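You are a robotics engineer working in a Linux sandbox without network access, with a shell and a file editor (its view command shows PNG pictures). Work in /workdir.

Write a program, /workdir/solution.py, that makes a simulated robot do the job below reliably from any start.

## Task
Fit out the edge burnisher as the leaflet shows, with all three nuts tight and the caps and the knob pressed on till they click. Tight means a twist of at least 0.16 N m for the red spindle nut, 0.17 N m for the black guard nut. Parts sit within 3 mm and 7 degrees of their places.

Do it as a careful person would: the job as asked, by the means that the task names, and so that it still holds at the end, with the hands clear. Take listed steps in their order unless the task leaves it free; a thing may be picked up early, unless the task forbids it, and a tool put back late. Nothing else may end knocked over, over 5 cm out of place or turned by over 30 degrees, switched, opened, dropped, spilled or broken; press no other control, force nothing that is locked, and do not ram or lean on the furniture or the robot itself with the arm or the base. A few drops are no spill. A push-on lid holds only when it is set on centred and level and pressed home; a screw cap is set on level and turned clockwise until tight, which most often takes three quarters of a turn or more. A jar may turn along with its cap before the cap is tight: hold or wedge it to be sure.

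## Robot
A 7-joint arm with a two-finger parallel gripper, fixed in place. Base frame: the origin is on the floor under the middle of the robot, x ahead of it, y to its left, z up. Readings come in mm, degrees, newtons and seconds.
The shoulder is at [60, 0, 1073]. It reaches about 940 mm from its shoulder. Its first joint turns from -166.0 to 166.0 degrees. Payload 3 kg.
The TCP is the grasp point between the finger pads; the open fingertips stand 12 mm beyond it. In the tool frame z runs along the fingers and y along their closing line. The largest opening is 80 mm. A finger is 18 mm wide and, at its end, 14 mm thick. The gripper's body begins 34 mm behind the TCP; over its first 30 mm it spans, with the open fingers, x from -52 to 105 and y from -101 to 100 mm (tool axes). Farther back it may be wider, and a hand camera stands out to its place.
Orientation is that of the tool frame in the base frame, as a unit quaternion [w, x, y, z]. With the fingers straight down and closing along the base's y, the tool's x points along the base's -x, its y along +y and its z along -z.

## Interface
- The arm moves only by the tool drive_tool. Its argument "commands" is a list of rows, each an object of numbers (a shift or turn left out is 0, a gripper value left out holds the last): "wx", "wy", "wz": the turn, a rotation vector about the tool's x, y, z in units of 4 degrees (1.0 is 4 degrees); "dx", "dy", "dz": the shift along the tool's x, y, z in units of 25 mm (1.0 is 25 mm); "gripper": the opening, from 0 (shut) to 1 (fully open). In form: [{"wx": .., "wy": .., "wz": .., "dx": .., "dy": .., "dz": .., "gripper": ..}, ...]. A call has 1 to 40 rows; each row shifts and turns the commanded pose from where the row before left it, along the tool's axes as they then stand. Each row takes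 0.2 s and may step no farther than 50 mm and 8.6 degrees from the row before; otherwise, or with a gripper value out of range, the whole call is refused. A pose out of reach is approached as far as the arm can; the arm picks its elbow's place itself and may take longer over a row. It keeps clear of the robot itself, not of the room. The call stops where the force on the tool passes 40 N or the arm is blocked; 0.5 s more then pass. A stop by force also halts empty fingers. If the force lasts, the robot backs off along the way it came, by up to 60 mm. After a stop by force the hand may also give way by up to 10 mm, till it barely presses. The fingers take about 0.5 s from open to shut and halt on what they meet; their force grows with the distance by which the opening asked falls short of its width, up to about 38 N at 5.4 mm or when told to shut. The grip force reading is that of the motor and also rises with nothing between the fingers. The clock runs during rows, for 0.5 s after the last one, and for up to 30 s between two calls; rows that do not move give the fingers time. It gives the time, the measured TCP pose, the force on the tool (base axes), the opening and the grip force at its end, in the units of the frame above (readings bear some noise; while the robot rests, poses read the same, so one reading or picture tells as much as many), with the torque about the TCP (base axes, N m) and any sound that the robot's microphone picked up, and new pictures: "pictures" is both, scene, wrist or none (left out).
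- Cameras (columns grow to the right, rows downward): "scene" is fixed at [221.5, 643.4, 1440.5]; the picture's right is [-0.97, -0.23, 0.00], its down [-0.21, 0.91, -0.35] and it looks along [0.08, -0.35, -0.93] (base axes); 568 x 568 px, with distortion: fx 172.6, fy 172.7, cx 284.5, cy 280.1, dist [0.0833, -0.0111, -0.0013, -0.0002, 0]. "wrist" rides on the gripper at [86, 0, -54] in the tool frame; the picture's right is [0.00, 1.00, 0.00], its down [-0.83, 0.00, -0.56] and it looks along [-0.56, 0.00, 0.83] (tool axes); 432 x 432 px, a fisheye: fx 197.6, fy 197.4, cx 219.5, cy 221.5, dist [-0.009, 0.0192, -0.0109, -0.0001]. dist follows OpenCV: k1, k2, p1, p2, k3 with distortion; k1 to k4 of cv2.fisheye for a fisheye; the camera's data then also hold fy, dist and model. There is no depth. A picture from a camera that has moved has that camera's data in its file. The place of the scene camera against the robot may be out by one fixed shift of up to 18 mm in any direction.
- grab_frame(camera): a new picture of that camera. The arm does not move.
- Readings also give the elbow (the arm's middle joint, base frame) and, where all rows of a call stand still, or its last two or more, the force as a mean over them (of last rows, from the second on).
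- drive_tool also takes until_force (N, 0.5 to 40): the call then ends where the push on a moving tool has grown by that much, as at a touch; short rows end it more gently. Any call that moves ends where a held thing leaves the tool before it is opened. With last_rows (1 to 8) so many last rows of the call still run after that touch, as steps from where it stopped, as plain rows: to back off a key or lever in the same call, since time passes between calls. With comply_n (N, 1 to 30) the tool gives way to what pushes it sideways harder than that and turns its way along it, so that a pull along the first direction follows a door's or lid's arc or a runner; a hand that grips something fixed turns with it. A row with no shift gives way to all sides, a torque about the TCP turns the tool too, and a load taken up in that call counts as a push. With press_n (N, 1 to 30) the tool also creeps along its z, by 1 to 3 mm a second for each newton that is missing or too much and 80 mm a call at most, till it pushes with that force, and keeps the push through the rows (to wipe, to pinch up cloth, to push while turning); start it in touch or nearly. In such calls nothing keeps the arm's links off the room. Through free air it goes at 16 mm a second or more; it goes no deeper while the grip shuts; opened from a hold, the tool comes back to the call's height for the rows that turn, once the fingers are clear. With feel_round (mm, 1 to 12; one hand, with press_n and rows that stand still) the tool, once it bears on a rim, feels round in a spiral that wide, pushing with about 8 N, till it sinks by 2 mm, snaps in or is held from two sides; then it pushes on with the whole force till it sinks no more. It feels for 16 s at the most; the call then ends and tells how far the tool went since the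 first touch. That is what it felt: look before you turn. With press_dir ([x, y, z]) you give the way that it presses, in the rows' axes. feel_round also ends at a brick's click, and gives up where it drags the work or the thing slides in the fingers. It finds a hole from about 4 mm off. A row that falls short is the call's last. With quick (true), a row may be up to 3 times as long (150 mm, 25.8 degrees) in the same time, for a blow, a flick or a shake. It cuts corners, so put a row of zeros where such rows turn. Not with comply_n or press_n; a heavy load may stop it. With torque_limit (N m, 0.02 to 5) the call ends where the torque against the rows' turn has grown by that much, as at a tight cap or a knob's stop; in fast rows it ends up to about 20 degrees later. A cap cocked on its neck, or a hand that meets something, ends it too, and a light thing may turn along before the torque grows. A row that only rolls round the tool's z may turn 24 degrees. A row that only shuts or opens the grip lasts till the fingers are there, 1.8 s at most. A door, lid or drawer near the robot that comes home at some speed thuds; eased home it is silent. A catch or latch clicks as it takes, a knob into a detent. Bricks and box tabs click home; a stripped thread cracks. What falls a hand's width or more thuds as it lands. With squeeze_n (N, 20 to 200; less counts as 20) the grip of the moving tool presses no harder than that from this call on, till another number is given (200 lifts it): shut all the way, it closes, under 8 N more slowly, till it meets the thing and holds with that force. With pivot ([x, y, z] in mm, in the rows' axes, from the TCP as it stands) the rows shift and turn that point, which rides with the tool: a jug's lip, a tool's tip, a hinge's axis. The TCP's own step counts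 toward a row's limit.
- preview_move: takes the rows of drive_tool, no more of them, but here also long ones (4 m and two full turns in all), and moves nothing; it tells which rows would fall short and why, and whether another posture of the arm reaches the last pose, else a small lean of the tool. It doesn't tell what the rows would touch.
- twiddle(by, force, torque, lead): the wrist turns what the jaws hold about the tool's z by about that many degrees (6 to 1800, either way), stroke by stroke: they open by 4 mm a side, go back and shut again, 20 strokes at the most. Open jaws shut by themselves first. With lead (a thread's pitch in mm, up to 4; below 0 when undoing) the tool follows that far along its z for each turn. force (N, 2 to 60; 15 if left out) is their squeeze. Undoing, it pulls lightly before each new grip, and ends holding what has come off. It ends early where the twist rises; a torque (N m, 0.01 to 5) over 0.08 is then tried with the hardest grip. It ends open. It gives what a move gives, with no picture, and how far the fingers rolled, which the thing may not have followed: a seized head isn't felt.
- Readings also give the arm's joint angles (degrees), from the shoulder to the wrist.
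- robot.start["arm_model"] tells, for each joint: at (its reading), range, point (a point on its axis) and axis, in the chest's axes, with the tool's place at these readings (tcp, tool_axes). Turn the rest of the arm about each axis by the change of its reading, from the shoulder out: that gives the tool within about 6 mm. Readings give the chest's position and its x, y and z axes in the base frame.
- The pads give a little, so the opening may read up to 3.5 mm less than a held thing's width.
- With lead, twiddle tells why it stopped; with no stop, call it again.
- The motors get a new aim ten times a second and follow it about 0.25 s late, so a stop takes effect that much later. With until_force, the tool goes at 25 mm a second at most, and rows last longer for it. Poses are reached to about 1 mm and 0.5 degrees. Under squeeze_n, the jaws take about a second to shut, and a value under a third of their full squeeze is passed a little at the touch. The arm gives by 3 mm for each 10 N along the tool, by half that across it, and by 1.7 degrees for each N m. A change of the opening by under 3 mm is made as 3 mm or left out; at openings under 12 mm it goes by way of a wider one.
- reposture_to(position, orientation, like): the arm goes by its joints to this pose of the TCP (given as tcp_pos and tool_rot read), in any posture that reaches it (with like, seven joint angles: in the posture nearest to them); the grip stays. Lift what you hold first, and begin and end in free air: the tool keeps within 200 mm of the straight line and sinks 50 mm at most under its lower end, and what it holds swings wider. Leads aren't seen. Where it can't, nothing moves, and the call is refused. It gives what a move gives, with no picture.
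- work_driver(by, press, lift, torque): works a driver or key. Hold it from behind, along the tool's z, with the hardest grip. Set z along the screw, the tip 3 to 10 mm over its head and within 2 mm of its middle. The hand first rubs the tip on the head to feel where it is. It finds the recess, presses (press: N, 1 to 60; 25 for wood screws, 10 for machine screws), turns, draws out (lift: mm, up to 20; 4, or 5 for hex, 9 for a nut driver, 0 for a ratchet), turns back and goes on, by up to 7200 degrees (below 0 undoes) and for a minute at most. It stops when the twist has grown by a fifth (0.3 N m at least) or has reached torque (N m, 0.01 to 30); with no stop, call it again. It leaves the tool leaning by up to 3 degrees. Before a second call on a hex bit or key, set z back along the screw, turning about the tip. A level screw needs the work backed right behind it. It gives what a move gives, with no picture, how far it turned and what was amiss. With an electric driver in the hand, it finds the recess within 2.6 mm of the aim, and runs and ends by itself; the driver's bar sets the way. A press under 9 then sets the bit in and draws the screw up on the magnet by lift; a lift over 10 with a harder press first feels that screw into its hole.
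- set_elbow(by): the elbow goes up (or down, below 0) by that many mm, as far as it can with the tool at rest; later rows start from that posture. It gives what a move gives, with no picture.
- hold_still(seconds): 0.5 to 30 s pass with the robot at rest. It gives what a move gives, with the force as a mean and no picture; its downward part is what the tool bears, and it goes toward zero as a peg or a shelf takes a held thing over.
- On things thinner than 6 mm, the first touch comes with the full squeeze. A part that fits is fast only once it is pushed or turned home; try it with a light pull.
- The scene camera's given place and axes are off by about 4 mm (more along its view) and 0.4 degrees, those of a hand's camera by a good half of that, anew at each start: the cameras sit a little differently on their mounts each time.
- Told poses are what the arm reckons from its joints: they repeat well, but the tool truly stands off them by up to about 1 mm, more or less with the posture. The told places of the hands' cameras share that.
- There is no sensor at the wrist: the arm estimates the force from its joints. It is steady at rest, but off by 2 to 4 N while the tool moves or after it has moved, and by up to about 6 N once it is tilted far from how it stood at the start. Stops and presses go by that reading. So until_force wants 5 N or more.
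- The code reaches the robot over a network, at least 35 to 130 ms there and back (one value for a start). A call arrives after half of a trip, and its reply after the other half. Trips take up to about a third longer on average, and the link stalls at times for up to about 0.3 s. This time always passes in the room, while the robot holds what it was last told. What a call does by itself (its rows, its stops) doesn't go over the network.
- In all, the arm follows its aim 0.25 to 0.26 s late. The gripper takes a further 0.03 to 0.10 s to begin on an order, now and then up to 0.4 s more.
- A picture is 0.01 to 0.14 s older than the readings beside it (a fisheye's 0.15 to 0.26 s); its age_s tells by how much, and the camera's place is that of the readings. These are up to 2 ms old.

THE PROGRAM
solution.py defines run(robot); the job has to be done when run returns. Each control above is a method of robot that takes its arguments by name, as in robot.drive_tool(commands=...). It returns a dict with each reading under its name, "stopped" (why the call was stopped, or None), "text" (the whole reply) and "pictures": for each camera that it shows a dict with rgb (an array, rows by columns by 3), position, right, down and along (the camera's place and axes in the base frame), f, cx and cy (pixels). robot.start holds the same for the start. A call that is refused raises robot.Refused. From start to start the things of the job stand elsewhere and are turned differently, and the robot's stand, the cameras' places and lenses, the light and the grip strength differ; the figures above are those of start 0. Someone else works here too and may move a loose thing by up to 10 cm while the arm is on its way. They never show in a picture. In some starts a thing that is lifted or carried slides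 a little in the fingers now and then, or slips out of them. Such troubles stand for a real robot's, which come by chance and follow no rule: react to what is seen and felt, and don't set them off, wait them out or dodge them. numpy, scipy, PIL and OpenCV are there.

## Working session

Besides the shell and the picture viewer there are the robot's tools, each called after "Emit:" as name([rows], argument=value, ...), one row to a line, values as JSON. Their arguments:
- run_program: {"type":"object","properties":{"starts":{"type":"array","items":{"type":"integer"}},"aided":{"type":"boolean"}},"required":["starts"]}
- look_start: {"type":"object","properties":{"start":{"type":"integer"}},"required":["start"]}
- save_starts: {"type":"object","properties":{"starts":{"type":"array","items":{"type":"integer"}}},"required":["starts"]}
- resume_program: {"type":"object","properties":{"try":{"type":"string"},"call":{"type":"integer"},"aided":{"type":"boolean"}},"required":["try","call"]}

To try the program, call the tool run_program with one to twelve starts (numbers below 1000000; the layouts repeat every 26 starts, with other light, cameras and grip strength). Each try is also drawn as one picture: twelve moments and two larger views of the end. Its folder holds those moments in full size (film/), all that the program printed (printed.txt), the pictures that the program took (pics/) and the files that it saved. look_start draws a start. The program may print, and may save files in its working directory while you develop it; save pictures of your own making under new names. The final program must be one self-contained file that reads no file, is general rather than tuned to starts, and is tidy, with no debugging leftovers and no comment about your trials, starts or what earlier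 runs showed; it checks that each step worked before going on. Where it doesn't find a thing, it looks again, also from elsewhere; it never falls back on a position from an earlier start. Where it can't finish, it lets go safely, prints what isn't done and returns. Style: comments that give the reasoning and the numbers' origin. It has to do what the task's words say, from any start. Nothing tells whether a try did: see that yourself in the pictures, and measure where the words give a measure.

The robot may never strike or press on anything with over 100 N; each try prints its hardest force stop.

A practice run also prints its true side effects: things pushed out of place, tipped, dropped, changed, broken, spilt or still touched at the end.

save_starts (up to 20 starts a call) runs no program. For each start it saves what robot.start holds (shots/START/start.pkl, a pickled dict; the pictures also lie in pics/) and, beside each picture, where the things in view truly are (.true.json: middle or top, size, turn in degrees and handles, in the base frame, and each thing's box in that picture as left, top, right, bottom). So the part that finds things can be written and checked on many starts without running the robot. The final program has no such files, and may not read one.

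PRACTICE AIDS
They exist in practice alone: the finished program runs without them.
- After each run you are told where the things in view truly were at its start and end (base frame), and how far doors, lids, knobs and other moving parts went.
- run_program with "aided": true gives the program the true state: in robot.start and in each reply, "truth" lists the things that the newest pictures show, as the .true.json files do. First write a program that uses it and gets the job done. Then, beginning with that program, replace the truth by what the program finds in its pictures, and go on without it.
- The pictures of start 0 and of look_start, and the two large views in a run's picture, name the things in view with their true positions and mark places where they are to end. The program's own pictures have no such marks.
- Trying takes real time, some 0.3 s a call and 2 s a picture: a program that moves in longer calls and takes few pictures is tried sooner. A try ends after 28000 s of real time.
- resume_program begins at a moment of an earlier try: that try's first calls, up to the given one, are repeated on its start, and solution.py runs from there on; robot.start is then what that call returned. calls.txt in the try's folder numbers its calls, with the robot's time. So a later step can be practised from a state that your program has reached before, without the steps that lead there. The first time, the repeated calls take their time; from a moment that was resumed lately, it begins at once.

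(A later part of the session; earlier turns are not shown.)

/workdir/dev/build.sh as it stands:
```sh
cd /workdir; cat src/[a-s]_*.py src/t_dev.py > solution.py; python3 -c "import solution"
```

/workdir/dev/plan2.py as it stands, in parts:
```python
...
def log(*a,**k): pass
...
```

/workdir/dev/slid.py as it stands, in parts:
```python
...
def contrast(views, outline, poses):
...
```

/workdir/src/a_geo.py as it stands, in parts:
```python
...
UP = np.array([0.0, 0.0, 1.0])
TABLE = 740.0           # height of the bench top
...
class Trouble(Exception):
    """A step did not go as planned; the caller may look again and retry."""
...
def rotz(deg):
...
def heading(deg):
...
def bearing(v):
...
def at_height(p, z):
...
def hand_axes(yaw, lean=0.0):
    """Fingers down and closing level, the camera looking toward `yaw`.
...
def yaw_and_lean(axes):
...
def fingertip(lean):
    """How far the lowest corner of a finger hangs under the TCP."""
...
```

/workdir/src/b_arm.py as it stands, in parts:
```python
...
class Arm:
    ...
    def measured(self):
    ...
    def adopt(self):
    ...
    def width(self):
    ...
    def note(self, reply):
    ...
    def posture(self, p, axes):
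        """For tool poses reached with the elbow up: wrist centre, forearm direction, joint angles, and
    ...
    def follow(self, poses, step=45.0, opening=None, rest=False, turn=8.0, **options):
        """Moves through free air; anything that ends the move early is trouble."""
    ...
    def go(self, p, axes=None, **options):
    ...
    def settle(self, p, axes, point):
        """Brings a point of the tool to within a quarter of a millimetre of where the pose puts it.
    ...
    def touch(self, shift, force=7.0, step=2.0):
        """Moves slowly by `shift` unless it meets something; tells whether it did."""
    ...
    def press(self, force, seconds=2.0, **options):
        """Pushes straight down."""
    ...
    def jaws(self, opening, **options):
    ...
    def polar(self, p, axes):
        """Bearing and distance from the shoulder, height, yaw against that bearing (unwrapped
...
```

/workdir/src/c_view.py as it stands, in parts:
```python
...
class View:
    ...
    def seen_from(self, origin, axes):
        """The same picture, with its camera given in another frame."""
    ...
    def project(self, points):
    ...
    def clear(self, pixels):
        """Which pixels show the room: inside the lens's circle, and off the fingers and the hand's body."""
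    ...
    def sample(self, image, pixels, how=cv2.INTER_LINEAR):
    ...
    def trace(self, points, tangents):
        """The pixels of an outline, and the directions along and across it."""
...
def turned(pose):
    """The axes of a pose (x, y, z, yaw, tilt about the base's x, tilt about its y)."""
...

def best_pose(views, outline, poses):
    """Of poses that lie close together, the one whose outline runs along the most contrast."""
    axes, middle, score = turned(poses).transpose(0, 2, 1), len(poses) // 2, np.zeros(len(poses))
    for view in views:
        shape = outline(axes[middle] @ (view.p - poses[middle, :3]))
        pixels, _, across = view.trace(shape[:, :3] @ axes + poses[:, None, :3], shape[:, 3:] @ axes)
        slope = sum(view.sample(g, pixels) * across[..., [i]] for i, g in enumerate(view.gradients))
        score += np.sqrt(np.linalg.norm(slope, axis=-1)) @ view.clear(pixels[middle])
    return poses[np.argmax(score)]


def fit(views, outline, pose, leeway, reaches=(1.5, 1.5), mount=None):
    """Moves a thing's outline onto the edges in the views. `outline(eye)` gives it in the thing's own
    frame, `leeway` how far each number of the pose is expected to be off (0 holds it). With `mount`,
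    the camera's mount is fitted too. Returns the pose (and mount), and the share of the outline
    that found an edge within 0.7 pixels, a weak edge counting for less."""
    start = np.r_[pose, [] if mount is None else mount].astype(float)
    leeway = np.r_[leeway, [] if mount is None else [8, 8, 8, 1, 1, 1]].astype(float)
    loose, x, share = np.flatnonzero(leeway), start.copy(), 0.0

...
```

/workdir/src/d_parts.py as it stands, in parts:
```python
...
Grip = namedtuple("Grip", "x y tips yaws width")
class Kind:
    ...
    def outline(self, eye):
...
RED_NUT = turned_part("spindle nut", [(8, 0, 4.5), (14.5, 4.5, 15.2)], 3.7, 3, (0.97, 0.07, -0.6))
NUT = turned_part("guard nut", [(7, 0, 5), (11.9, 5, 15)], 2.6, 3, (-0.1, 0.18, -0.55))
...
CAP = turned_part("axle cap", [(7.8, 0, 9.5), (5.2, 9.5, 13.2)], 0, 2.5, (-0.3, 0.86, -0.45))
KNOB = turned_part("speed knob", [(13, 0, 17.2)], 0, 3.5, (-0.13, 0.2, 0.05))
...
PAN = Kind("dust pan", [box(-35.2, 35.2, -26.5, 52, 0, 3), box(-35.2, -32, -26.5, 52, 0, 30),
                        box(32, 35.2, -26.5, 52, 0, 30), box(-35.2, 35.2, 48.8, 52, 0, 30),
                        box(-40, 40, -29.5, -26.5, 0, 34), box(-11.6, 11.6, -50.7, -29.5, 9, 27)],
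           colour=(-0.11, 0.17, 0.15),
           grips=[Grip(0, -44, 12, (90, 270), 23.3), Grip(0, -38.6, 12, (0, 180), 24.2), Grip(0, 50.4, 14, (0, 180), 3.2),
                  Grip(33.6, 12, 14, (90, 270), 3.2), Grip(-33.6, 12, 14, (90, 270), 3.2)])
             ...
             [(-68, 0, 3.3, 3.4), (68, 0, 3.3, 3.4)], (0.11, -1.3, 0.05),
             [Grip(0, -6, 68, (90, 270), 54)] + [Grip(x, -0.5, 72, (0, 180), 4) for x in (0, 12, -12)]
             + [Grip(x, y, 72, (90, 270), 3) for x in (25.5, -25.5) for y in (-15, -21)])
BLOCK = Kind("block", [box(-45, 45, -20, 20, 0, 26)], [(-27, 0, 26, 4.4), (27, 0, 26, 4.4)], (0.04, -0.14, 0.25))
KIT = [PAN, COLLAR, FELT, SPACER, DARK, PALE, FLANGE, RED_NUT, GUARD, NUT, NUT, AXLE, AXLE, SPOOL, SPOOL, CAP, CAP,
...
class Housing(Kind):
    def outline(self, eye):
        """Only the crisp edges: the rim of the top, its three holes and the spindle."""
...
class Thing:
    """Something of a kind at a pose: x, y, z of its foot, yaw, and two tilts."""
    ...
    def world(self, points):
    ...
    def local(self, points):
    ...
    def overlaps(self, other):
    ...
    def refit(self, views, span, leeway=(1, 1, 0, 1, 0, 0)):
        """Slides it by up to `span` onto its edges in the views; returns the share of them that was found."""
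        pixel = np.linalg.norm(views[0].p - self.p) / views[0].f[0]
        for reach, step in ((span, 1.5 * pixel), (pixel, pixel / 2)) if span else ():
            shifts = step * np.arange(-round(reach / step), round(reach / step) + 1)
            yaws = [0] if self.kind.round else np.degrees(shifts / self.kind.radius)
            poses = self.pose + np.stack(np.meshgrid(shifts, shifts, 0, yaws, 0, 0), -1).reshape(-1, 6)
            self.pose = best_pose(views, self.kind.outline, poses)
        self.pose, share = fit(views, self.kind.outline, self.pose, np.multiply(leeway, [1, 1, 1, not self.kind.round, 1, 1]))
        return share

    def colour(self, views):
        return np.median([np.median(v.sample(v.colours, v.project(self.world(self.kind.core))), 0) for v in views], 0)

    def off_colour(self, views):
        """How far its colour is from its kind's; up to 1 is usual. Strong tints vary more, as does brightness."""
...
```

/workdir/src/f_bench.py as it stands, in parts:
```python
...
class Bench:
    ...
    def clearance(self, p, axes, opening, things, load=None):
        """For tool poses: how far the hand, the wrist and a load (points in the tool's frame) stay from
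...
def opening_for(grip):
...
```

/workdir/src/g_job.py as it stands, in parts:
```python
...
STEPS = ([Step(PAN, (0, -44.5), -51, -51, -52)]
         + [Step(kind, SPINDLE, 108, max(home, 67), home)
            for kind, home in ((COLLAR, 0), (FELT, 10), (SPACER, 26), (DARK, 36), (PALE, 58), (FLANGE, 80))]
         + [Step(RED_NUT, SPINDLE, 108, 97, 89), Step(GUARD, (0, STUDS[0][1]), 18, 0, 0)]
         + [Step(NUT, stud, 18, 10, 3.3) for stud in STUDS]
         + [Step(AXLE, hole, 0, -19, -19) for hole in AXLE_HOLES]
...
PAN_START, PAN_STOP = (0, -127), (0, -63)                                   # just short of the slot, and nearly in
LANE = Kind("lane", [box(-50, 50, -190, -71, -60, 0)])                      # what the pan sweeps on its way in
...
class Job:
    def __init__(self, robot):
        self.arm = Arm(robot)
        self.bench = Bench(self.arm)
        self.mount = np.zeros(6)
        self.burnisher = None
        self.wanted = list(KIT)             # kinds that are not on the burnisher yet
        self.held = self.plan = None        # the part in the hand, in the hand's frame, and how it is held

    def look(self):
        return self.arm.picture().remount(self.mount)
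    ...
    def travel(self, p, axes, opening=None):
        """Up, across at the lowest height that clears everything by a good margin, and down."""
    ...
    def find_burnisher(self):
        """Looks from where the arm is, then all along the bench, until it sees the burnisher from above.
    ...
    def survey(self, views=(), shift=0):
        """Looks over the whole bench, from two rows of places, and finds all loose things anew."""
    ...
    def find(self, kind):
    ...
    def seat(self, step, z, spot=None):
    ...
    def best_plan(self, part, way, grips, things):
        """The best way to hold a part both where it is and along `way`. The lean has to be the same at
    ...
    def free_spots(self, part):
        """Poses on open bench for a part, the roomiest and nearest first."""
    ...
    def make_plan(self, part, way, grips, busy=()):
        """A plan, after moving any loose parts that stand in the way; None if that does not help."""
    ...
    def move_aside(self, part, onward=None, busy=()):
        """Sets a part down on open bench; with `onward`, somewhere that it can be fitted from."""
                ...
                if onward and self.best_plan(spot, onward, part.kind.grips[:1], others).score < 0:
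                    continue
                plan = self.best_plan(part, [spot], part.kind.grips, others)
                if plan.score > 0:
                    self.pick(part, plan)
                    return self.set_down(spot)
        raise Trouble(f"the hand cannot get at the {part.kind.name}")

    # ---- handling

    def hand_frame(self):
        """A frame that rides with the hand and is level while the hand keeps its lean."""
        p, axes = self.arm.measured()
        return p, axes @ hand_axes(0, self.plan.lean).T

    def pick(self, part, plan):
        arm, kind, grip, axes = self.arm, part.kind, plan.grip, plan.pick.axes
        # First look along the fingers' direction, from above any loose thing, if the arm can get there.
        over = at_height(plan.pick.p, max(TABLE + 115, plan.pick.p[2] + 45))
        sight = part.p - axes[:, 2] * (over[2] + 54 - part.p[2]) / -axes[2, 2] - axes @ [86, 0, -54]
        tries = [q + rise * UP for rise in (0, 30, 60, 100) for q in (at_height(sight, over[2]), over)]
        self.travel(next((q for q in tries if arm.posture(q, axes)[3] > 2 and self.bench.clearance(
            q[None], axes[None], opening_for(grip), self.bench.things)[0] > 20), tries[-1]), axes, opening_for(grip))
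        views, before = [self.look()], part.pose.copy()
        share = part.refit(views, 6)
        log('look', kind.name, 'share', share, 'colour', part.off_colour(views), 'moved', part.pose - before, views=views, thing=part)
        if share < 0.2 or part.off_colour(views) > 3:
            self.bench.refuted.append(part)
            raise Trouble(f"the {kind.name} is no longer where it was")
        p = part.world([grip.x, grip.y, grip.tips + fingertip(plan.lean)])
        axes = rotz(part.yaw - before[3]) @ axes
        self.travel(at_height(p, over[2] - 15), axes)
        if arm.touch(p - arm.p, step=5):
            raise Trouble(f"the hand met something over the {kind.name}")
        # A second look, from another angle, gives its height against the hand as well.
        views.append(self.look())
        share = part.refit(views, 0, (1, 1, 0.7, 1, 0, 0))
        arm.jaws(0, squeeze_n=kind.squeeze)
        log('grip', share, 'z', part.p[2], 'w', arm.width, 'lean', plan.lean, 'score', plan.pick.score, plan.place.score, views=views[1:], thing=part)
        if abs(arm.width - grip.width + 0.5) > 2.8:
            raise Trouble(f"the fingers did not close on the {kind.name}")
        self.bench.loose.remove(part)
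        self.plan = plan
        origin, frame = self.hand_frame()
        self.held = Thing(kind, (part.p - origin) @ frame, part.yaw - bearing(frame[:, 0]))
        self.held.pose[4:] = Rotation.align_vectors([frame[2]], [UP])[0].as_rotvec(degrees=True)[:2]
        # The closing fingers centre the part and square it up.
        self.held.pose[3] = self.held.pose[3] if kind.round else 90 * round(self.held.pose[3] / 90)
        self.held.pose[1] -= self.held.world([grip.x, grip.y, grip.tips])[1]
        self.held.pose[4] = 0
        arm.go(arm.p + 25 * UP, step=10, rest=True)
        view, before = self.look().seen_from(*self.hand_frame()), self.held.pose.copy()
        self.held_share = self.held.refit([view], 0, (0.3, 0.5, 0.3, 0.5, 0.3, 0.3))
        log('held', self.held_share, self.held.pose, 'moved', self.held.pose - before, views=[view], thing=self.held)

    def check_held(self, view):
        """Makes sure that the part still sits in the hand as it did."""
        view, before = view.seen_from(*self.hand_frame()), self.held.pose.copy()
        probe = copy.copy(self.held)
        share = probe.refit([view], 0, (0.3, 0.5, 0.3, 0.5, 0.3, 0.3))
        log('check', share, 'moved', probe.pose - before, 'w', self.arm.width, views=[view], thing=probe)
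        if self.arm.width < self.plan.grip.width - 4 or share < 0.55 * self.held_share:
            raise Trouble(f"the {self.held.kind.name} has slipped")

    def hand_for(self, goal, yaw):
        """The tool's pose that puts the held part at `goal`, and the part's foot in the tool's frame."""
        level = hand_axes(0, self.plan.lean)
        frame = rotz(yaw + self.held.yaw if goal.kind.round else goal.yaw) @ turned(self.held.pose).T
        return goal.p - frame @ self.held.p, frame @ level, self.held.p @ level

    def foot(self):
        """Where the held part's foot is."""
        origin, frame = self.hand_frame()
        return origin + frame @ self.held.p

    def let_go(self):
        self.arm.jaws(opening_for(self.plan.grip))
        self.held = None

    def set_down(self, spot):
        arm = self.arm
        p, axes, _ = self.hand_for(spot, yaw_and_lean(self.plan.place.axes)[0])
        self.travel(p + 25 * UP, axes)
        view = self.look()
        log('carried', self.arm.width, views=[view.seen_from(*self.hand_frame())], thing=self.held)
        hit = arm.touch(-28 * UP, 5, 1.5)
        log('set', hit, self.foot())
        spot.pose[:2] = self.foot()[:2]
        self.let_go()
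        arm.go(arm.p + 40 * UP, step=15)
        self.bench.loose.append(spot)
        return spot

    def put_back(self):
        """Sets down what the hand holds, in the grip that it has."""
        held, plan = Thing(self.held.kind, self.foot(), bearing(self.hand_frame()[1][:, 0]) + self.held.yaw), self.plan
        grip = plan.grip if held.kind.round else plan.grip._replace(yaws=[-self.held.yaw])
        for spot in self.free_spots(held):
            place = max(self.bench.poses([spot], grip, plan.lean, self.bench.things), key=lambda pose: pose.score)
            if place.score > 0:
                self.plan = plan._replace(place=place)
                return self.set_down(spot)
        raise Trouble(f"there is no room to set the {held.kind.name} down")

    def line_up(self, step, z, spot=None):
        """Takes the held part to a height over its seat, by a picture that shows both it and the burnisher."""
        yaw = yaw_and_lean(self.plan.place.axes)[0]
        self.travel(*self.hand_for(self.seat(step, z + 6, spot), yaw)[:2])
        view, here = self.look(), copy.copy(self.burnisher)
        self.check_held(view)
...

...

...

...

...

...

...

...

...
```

```bash
cd /workdir; python3 - <<'E'
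p='src/d_parts.py'; s=open(p).read()
old=s[s.index("             [Grip(0, -6, 68, (90, 270), 54)]"):s.index("BLOCK = Kind")]
s=s.replace(old,"             [Grip(0, -6, 68, (90, 270), 54)] + [Grip(x, -0.5, 80, (0, 180), 4) for x in (0, 9, -9)])\n")
s=s.replace("self.pose = best_pose(views, self.kind.outline, poses)","self.pose = poses[np.argmax(contrast(views, self.kind.outline, self.pose, poses))]")
s=s.replace('''    def colour(self, views):''','''    def stray(self, view, shifts):
        """The shift that fits a picture best, if that is half as good again as staying put; else zero."""
        shifts = np.vstack([np.zeros(3), shifts])
        scores = contrast([view], self.kind.outline, self.pose, self.pose + np.pad(shifts, ((0, 0), (0, 3))))
        return shifts[np.argmax(scores)] * (scores.max() > 1.5 * scores[0])

    def colour(self, views):''')
open(p,'w').write(s)
p='src/c_view.py'; s=open(p).read()
old=s[s.index("def best_pose("):s.index("def fit(")]
new='''def contrast(views, outline, usual, poses):
    """For poses that lie close to a usual one: how much contrast the outline runs along."""
    axes, score = turned(poses).transpose(0, 2, 1), np.zeros(len(poses))
    for view in views:
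        shape = outline((view.p - usual[:3]) @ turned(usual))
        shape = shape[view.clear(view.project(shape[:, :3] @ turned(usual).T + usual[:3]))]
        if len(shape):
            pixels, _, across = view.trace(shape[:, :3] @ axes + poses[:, None, :3], shape[:, 3:] @ axes)
            slope = sum(view.sample(g, pixels) * across[..., [i]] for i, g in enumerate(view.gradients))
            score += np.sqrt(np.linalg.norm(slope, axis=-1)).sum(1)
    return score


'''
s=s.replace(old,new); open(p,'w').write(s)

p='src/g_job.py'; s=open(p).read()
s=s[:s.index("    # ---- handling")]
s=s.replace("""        self.held = self.plan = None        # the part in the hand, in the hand's frame, and how it is held
""","""        self.held = self.plan = None        # the part in the hand, in the hand's frame, and how it is held
        self.placed = False                 # whether the present step's part has been left on its seat
""")
s+='''    # ---- handling

    def hand_frame(self):
        """A frame that rides with the hand and is level while the hand keeps its lean."""
        p, axes = self.arm.measured()
        return p, axes @ hand_axes(0, self.plan.lean).T

    def foot(self):
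        """Where the held part's foot is."""
        origin, frame = self.hand_frame()
        return origin + frame @ self.held.p

    def hand_for(self, goal):
        """The tool's pose that puts the held part at `goal`, and the part's foot in the tool's frame."""
        level, yaw = hand_axes(0, self.plan.lean), yaw_and_lean(self.plan.place.axes)[0]
        frame = rotz(yaw + self.held.yaw if goal.kind.round else goal.yaw) @ turned(self.held.pose).T
        return goal.p - frame @ self.held.p, frame @ level, self.held.p @ level

    def grips(self, grip):
        """The pads give, so the opening reads a little under the width."""
        return -3.5 < self.arm.width - grip.width < 2.5

    def pick(self, part, plan):
        arm, kind, grip, axes = self.arm, part.kind, plan.grip, plan.pick.axes
        # First look along the fingers' direction, from above any loose thing, if the arm can get there.
        over = at_height(plan.pick.p, max(TABLE + 115, plan.pick.p[2] + 45))
        sight = part.p - axes[:, 2] * (over[2] + 54 - part.p[2]) / -axes[2, 2] - axes @ [86, 0, -54]
        tries = [q + rise * UP for rise in (0, 30, 60, 100) for q in (at_height(sight, over[2]), over)]
        self.travel(next((q for q in tries if arm.posture(q, axes)[3] > 2 and self.bench.clearance(
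            q[None], axes[None], opening_for(grip), self.bench.things)[0] > 20), tries[-1]), axes, opening_for(grip))
        views, before = [self.look()], part.pose.copy()
        share = part.refit(views, 6)
        log('look', kind.name, 'share', share, 'colour', part.off_colour(views), 'moved', part.pose - before, views=views, thing=part)
        if share < 0.12 or part.off_colour(views) > 3:
            self.bench.refuted.append(part)
            raise Trouble(f"the {kind.name} is not where it was")
        p = part.world([grip.x, grip.y, grip.tips + fingertip(plan.lean)])
        axes = rotz(part.yaw - before[3]) @ axes
        # It may be moved at the last moment, so look again just before the fingers go down, and then once
        # more between them, which gives its height against the hand as well.
        self.travel(at_height(p, over[2] - 15), axes)
        arm.go(at_height(p, min(arm.p[2], part.p[2] + kind.height + fingertip(plan.lean) + 45)), step=10, rest=True)
        views.append(self.look())
        share = copy.copy(part).refit(views[1:], 0)
        log('near', share, part.off_colour(views[1:]), views=views[1:], thing=part)
        if share < 0.06:
            raise Trouble(f"the {kind.name} has been moved")
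        if arm.touch(p - arm.p, step=5):
            raise Trouble(f"the hand met something over the {kind.name}")
        views.append(self.look())
        share = part.refit(views, 0, (1, 1, 0.7, 1, 0, 0))
        arm.jaws(0, squeeze_n=kind.squeeze)
        log('grip', share, 'z', part.p[2], 'w', arm.width, 'lean', plan.lean, 'score', plan.pick.score, plan.place.score, views=views[2:], thing=part)
        if not self.grips(grip):
            self.bench.refuted.append(part)
            raise Trouble(f"the fingers did not close on the {kind.name}")
        self.bench.loose.remove(part)
        self.plan = plan
        origin, frame = self.hand_frame()
        self.held = Thing(kind, (part.p - origin) @ frame, part.yaw - bearing(frame[:, 0]))
        # The closing fingers centre the part and square it up.
        self.held.pose[3] = self.held.yaw if kind.round else 90 * round(self.held.yaw / 90)
        self.held.pose[5] = Rotation.align_vectors([frame[2]], [UP])[0].as_rotvec(degrees=True)[1]
        self.held.pose[1] -= self.held.world([grip.x, grip.y, grip.tips])[1]
        arm.go(arm.p + 25 * UP, step=10)

    def check_held(self, view):
        """Finds the part in the hand anew. If it has slid, it has done so downward."""
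        held, view = self.held, view.seen_from(*self.hand_frame())
        if not self.grips(self.plan.grip):
            raise Trouble(f"the {held.kind.name} has slipped")
        before = held.pose.copy()
        slide = held.stray(view, np.arange(-12, -1, 0.5)[:, None] * UP) if held.kind is not PAN else np.zeros(3)
        held.pose[:3] += slide
        share = held.refit([view], 0, (0.3, 0.5, 0.3, 0.5, 0.3, 0.3))
        log('check', share, 'SLID' * int(slide.any()), 'moved', held.pose - before, 'w', self.arm.width, views=[view], thing=held)
        if -slide[2] > (held.kind.height - self.plan.grip.tips) / 2:
            raise Trouble(f"the {held.kind.name} has slid too far in the fingers")

    def let_go(self):
        self.arm.jaws(opening_for(self.plan.grip))
        self.held = None

    def set_down(self, spot):
        arm = self.arm
        p, axes, _ = self.hand_for(spot)
        self.travel(p + 25 * UP, axes)
        hit = arm.touch(-28 * UP, 5, 1.5)
        log('set', hit, self.foot())
        if not self.grips(self.plan.grip):
            raise Trouble(f"the {spot.kind.name} has slipped")
        spot.pose[:2] = self.foot()[:2]
        self.let_go()
        arm.go(arm.p + 40 * UP, step=15)
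        self.bench.loose.append(spot)
        return spot

    def put_back(self):
        """Sets down what the hand holds, in the grip that it has."""
        held, plan = Thing(self.held.kind, self.foot(), bearing(self.hand_frame()[1][:, 0]) + self.held.yaw), self.plan
        grip = plan.grip if held.kind.round else plan.grip._replace(yaws=[-self.held.yaw])
        for spot in self.free_spots(held):
            place = max(self.bench.poses([spot], grip, plan.lean, self.bench.things), key=lambda pose: pose.score)
            if place.score > 0:
                self.plan = plan._replace(place=place)
                return self.set_down(spot)
        raise Trouble(f"there is no room to set the {held.kind.name} down")

    # ---- fitting

    def burnisher_in(self, view):
        """The burnisher as it appears from here: the arm's own small errors then drop out."""
        here = copy.copy(self.burnisher)
        here.refit([view], 0, (1, 1, 0.7, 0.15, 0, 0))
        return here

    def line_up(self, step, z, spot=None):
        """Takes the held part to a height over its seat, by a picture that shows both it and the burnisher."""
        self.travel(*self.hand_for(self.seat(step, z + 10, spot))[:2])
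        view = self.look()
        self.check_held(view)
        here = self.burnisher_in(view)
        log('deck', self.burnisher.local(here.p), here.yaw - self.burnisher.yaw)
        self.arm.settle(*self.hand_for(Thing(step.kind, here.world([*(spot or step.spot), z]), here.yaw)))
        return here

    def insert(self, step):
        """Lowers the held part onto its seat, and feels for the seat if it lands on the rim."""
        arm = self.arm
        for _ in range(2):
            here = self.line_up(step, step.entry + 3)
            log('aim', here.local(self.foot()) - [*step.spot, 0])
            for feel in (False, True):
                if feel:
                    arm.press(10, feel_round=4)
                    log('felt', here.local(self.foot()) - [*step.spot, 0])
                hit = arm.touch(min(step.low - 0.5 - here.local(self.foot())[2], -0.5) * UP)
                log('down', hit, here.local(self.foot()) - [*step.spot, 0], 'F', arm.reply['contact_force'])
                if not self.grips(self.plan.grip):
                    raise Trouble(f"the {step.kind.name} has slipped")
                if here.local(self.foot())[2] < max(step.entry - 4, step.low + 5):
                    return
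            arm.go(arm.p + 10 * UP)
        raise Trouble(f"the {step.kind.name} does not go on")

    def slide_pan(self, step):
        """Slides the pan nearly in and then pushes it home by the end of its handle: that way
        even a leaning hand stays off the housing."""
        arm = self.arm
        here = self.line_up(step, step.entry, PAN_START)
        way = heading(here.yaw + 90)
        hit = arm.touch((PAN_STOP[1] - here.local(self.foot())[1]) * way, step=3)
        log('slid', hit, here.local(self.foot()), 'F', arm.reply['contact_force'])
        if hit or not self.grips(self.plan.grip):
            arm.go(arm.p + (PAN_START[1] - here.local(self.foot())[1]) * way, step=10)
            raise Trouble("the pan does not go in")
        self.let_go()
        arm.go(arm.p - 22 * way, step=10)
        arm.jaws(0)
        start = arm.p
        hit = arm.touch(31 * way, step=2)
        log('pushed', hit, (arm.p - start) @ way)
        arm.go(arm.p - 8 * way)

    def snaps(self, forces):
        for force in forces:
            self.arm.press(force)
            log('press', force, self.arm.p[2], self.arm.sounds, 'F', self.arm.reply['contact_force'])
            if any("snap" in sound or "click" in sound for sound in self.arm.sounds):
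                return True
        return False

    def press_home(self, step):
        """With shut fingertips on its top, for a part that would rather slide between the pads."""
        arm, kind = self.arm, step.kind
        plan = self.best_plan(self.seat(step, step.home), [], [kind.grips[0]._replace(tips=kind.height + 2, width=0)], self.bench.things)
        self.travel(plan.pick.p + 10 * UP, plan.pick.axes, 0.0)
        axes = plan.pick.axes
        arm.settle(plan.pick.p + 3 * UP - at_height(axes @ [9 * np.sign(plan.lean), 0, 12], 0), axes, np.zeros(3))
        arm.touch(-8 * UP, step=1)
        snapped = self.snaps((20, 30)) or arm.touch(-6 * UP, 38, 0.5) and self.snaps((30,))
        arm.go(arm.p + 30 * UP, step=10, rest=True)
        return snapped

    def tighten_red(self, step):
        arm, grip = self.arm, RED_NUT.grips[0]
        pose = max(self.bench.poses([self.seat(step, step.low)], grip, 0, self.bench.fixed),
                   key=lambda q: -abs(arm.polar(q.p, q.axes)[3] - 45))
        self.travel(pose.p + 25 * UP, pose.axes, opening_for(grip))
        arm.settle(pose.p + 2 * UP, pose.axes, np.zeros(3))
        for _ in range(6):
            reply = arm.note(arm.robot.twiddle(by=720, force=20, torque=0.25, lead=2))
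            arm.adopt()
            log('twiddle', arm.p[2], reply['stopped'], reply['fingers rolled'])
            if reply["stopped"]:
                break
        arm.go(arm.p + 30 * UP, step=15, rest=True)
        if "rose to the torque" not in (reply["stopped"] or ""):
            raise Trouble("the spindle nut does not come tight")

    def tighten_black(self, step):
        """The guard and the wheels leave the hand no room to spin, so it leans away from them and turns
        the nut in strokes about the stud. The twist is what the wrist is rid of when the fingers open."""
        arm, grip = self.arm, NUT.grips[0]._replace(yaws=range(0, 360, 5))
        strokes = []
        for lean in (-25, -20, -15, 20, 25, 30, 35):
            poses = self.bench.poses([self.seat(step, step.home)], grip, lean, self.bench.things)
            for i in range(len(poses)):
                run = next(n for n in range(25) if n == 24 or poses[(i - n) % len(poses)].score < 7)
                strokes.append((run, [poses[(i - n) % len(poses)] for n in range(run)]))
        count, poses = max(strokes, key=lambda stroke: stroke[0])
        log('stroke', count * 5 - 5, yaw_and_lean(poses[0].axes))
        if count < 7:
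            raise Trouble("there is no room to turn the guard nut")
        self.travel(poses[0].p + 25 * UP, poses[0].axes, opening_for(grip))
        p = poses[0].p + self.burnisher_in(self.look()).world([*step.spot, 0]) - self.seat(step, 0).p
        if arm.touch(p + 0.5 * UP - arm.p):
            raise Trouble("the hand met something over the guard nut")
        turn, twists, tight = 5 * (count - 1), [], False
        while not tight and len(twists) * turn < 11 * 360:
            arm.follow([(p + 0.5 * UP, poses[0].axes)], rest=True)
            arm.jaws(0, squeeze_n=36)
            if not self.grips(grip):
                raise Trouble("the fingers did not close on the guard nut")
            arm.follow([(p, rotz(-turn) @ poses[0].axes)])
            wound = arm.reply["wrist_torque"][2]
            arm.jaws(opening_for(grip) - 3)
            twists.append(wound - arm.reply["wrist_torque"][2])
            tight = len(twists) > 3 and min(twists[-4:]) > 0.1 and np.mean(twists[-4:]) > 0.21
        log('twists', len(twists) * turn / 360, np.std(twists[:-5] or [0]), twists[-8:])
        arm.go(arm.p + 25 * UP, step=15, rest=True)
        if not tight:
            raise Trouble("the guard nut does not come tight")

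    def way(self, step):
        """The lowest poses that the hand takes a part to."""
        return [self.seat(step, step.low, spot) for spot in ((PAN_START, PAN_STOP) if step.kind is PAN else (None,))]

    def make_room(self, steps):
        """Moves the parts that would be out of the hand's reach once the steps before theirs are done."""
        bench, built = self.bench, []
        for step in steps:
            for part in [t for t in bench.loose if t.kind is step.kind]:
                now, then = (self.best_plan(part, [], part.kind.grips, bench.fixed + more).score for more in ([], built))
                if then < min(7, now - 1):
                    self.move_aside(part, self.way(step))
            built.append(self.seat(step, step.home))

    def place(self, step):
        arm, bench, kind, way = self.arm, self.bench, step.kind, self.way(step)
        if kind is PAN:
            lane = Thing(LANE, self.burnisher.p, self.burnisher.yaw)
            for thing in list(bench.loose):
                if thing.kind is not PAN and lane.overlaps(thing):
                    self.move_aside(thing)
        part = self.find(kind)
        plan = self.make_plan(part, way, kind.grips[:1])
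        if not plan:
            part = self.move_aside(part, way)
            plan = self.make_plan(part, way, kind.grips[:1])
        if not plan:
            raise Trouble(f"there is no room to fit the {kind.name}")
        self.pick(part, plan)
        arm.sounds.clear()
        if kind is PAN:
            self.slide_pan(step)
        else:
            self.insert(step)
            if kind in (CAP, KNOB):
                self.snaps((20, 30))
                arm.press(2, 1.0)
            self.let_go()
        self.placed = True
        self.wanted.remove(kind)
        arm.go(arm.p + 30 * UP, step=15, rest=True)

    def finish(self, step):
        kind = step.kind
        if kind is RED_NUT:
            self.tighten_red(step)
        elif kind is NUT:
            self.tighten_black(step)
        elif kind in (CAP, KNOB) and not any("snap" in sound for sound in self.arm.sounds) and not self.press_home(step):
            raise Trouble(f"the {kind.name} does not click")
        view, part = self.look(), self.seat(step, step.home)
        rise = part.stray(view, np.arange(5, max(step.entry - step.home, 5) + 2, 0.5)[:, None] * UP)
        log('height', rise[2], copy.copy(part).refit([view], 0, (0.5, 0.5, 1, 0.2, 0, 0)), part.off_colour([view]), views=[view], thing=part)

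    def recover(self):
        arm = self.arm
        if self.held and arm.width > 2:
            arm.go(arm.p + 15 * UP, step=15)
            self.put_back()
            return
        self.held = None
        arm.jaws(min(80, max(arm.opening, arm.width + 10)))
        arm.go(arm.p + 30 * UP, step=15)
        if not self.placed:
            self.survey()
            log('resurvey', [k.name for k in Counter(self.wanted) - Counter(t.kind for t in self.bench.loose)] or '')

    def run(self):
        self.survey(self.find_burnisher())
        log('found', len(self.bench.loose), 'mount', self.mount)
        for i, step in enumerate(STEPS):
            self.placed = False
            for attempt in range(5):
                try:
                    log('==', step.kind.name)
                    if attempt:
                        self.recover()
                    if not self.placed:
                        if attempt or not i:
                            self.make_room(STEPS[i:])
                        self.place(step)
                    self.finish(step)
                    break
                except Trouble as trouble:
                    log(f"TROUBLE {step.kind.name}: {trouble}", 'at', self.arm.p, yaw_and_lean(self.arm.axes), self.arm.reply['joint angles'])
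            else:
                return print("gave up", step.kind.name)
            self.bench.fixed.append(self.seat(step, step.home))
        self.arm.go(at_height(self.arm.p, 1000))
'''
open(p,'w').write(s)
E
dev/py dev/plan2.py | sed 's/stroke//g' | grep '!!!\|^9 \|^2 '; sh dev/build.sh
```

```text
2 20 red:9>aside | pan:18>aside pan:10/L12 spacer:6 flange:7 (23, 35) (23, 35) cap:6/L25
9 17 | axle:18>aside pan:18>aside pan:18 guard:10/L45>aside (21, 25) (23, 30) cap:7/L25
```

```bash
cd /workdir && ls && ls src dev runs | head -100 && wc -l src/*.py solution.py
```

```text
dev
pics
runs
shots
solution.py
src
start0
dev:
__pycache__
ax7.py
base.py
build.sh
cal.py
col.py
det.py
dims.py
ex.py
fit.py
fk.py
geo1.py
geo2.py
geo3.py
geo4.py
geo5.py
green.py
lay.py
leaf.py
lib.py
lstat.py
pk.py
plan.py
plan2.py
py
scan.py
scan2.py
sl.py
slid.py
slid2.py
stroke.py
tri.py
why.py
why2.py
worlds.pkl
x006.pkl

runs:
002_start0
003_start0
004_start0
005_start0
006_start0
007_start0
008_start0
009_start0
010_start0
011_start0
012_start0
013_start0
014_start0
015_start0
016_start0
017_start0
018_start0
019_start0
019_start1
019_start2
019_start3
019_start4
019_start5
019_start6
019_start7
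019_start8
019_start9
020_start1
020_start10
020_start11
020_start12
020_start13
020_start14
020_start15
020_start4
020_start7
020_start8
021_start0
021_start11
021_start2
021_start9
022_start2
023_start0
023_start1
023_start10
023_start11
023_start13
023_start3
023_start4
023_start5
023_start6
023_start7
023_start8
023_start9
024_start11
025_start9
026_start9

src:
a_geo.py
b_arm.py
    73 src/a_geo.py
   159 src/b_arm.py
   185 src/c_view.py
   172 src/d_parts.py
   100 src/e_find.py
   101 src/f_bench.py
   507 src/g_job.py
    44 src/t_dev.py
  1341 solution.py
  2682 total
```

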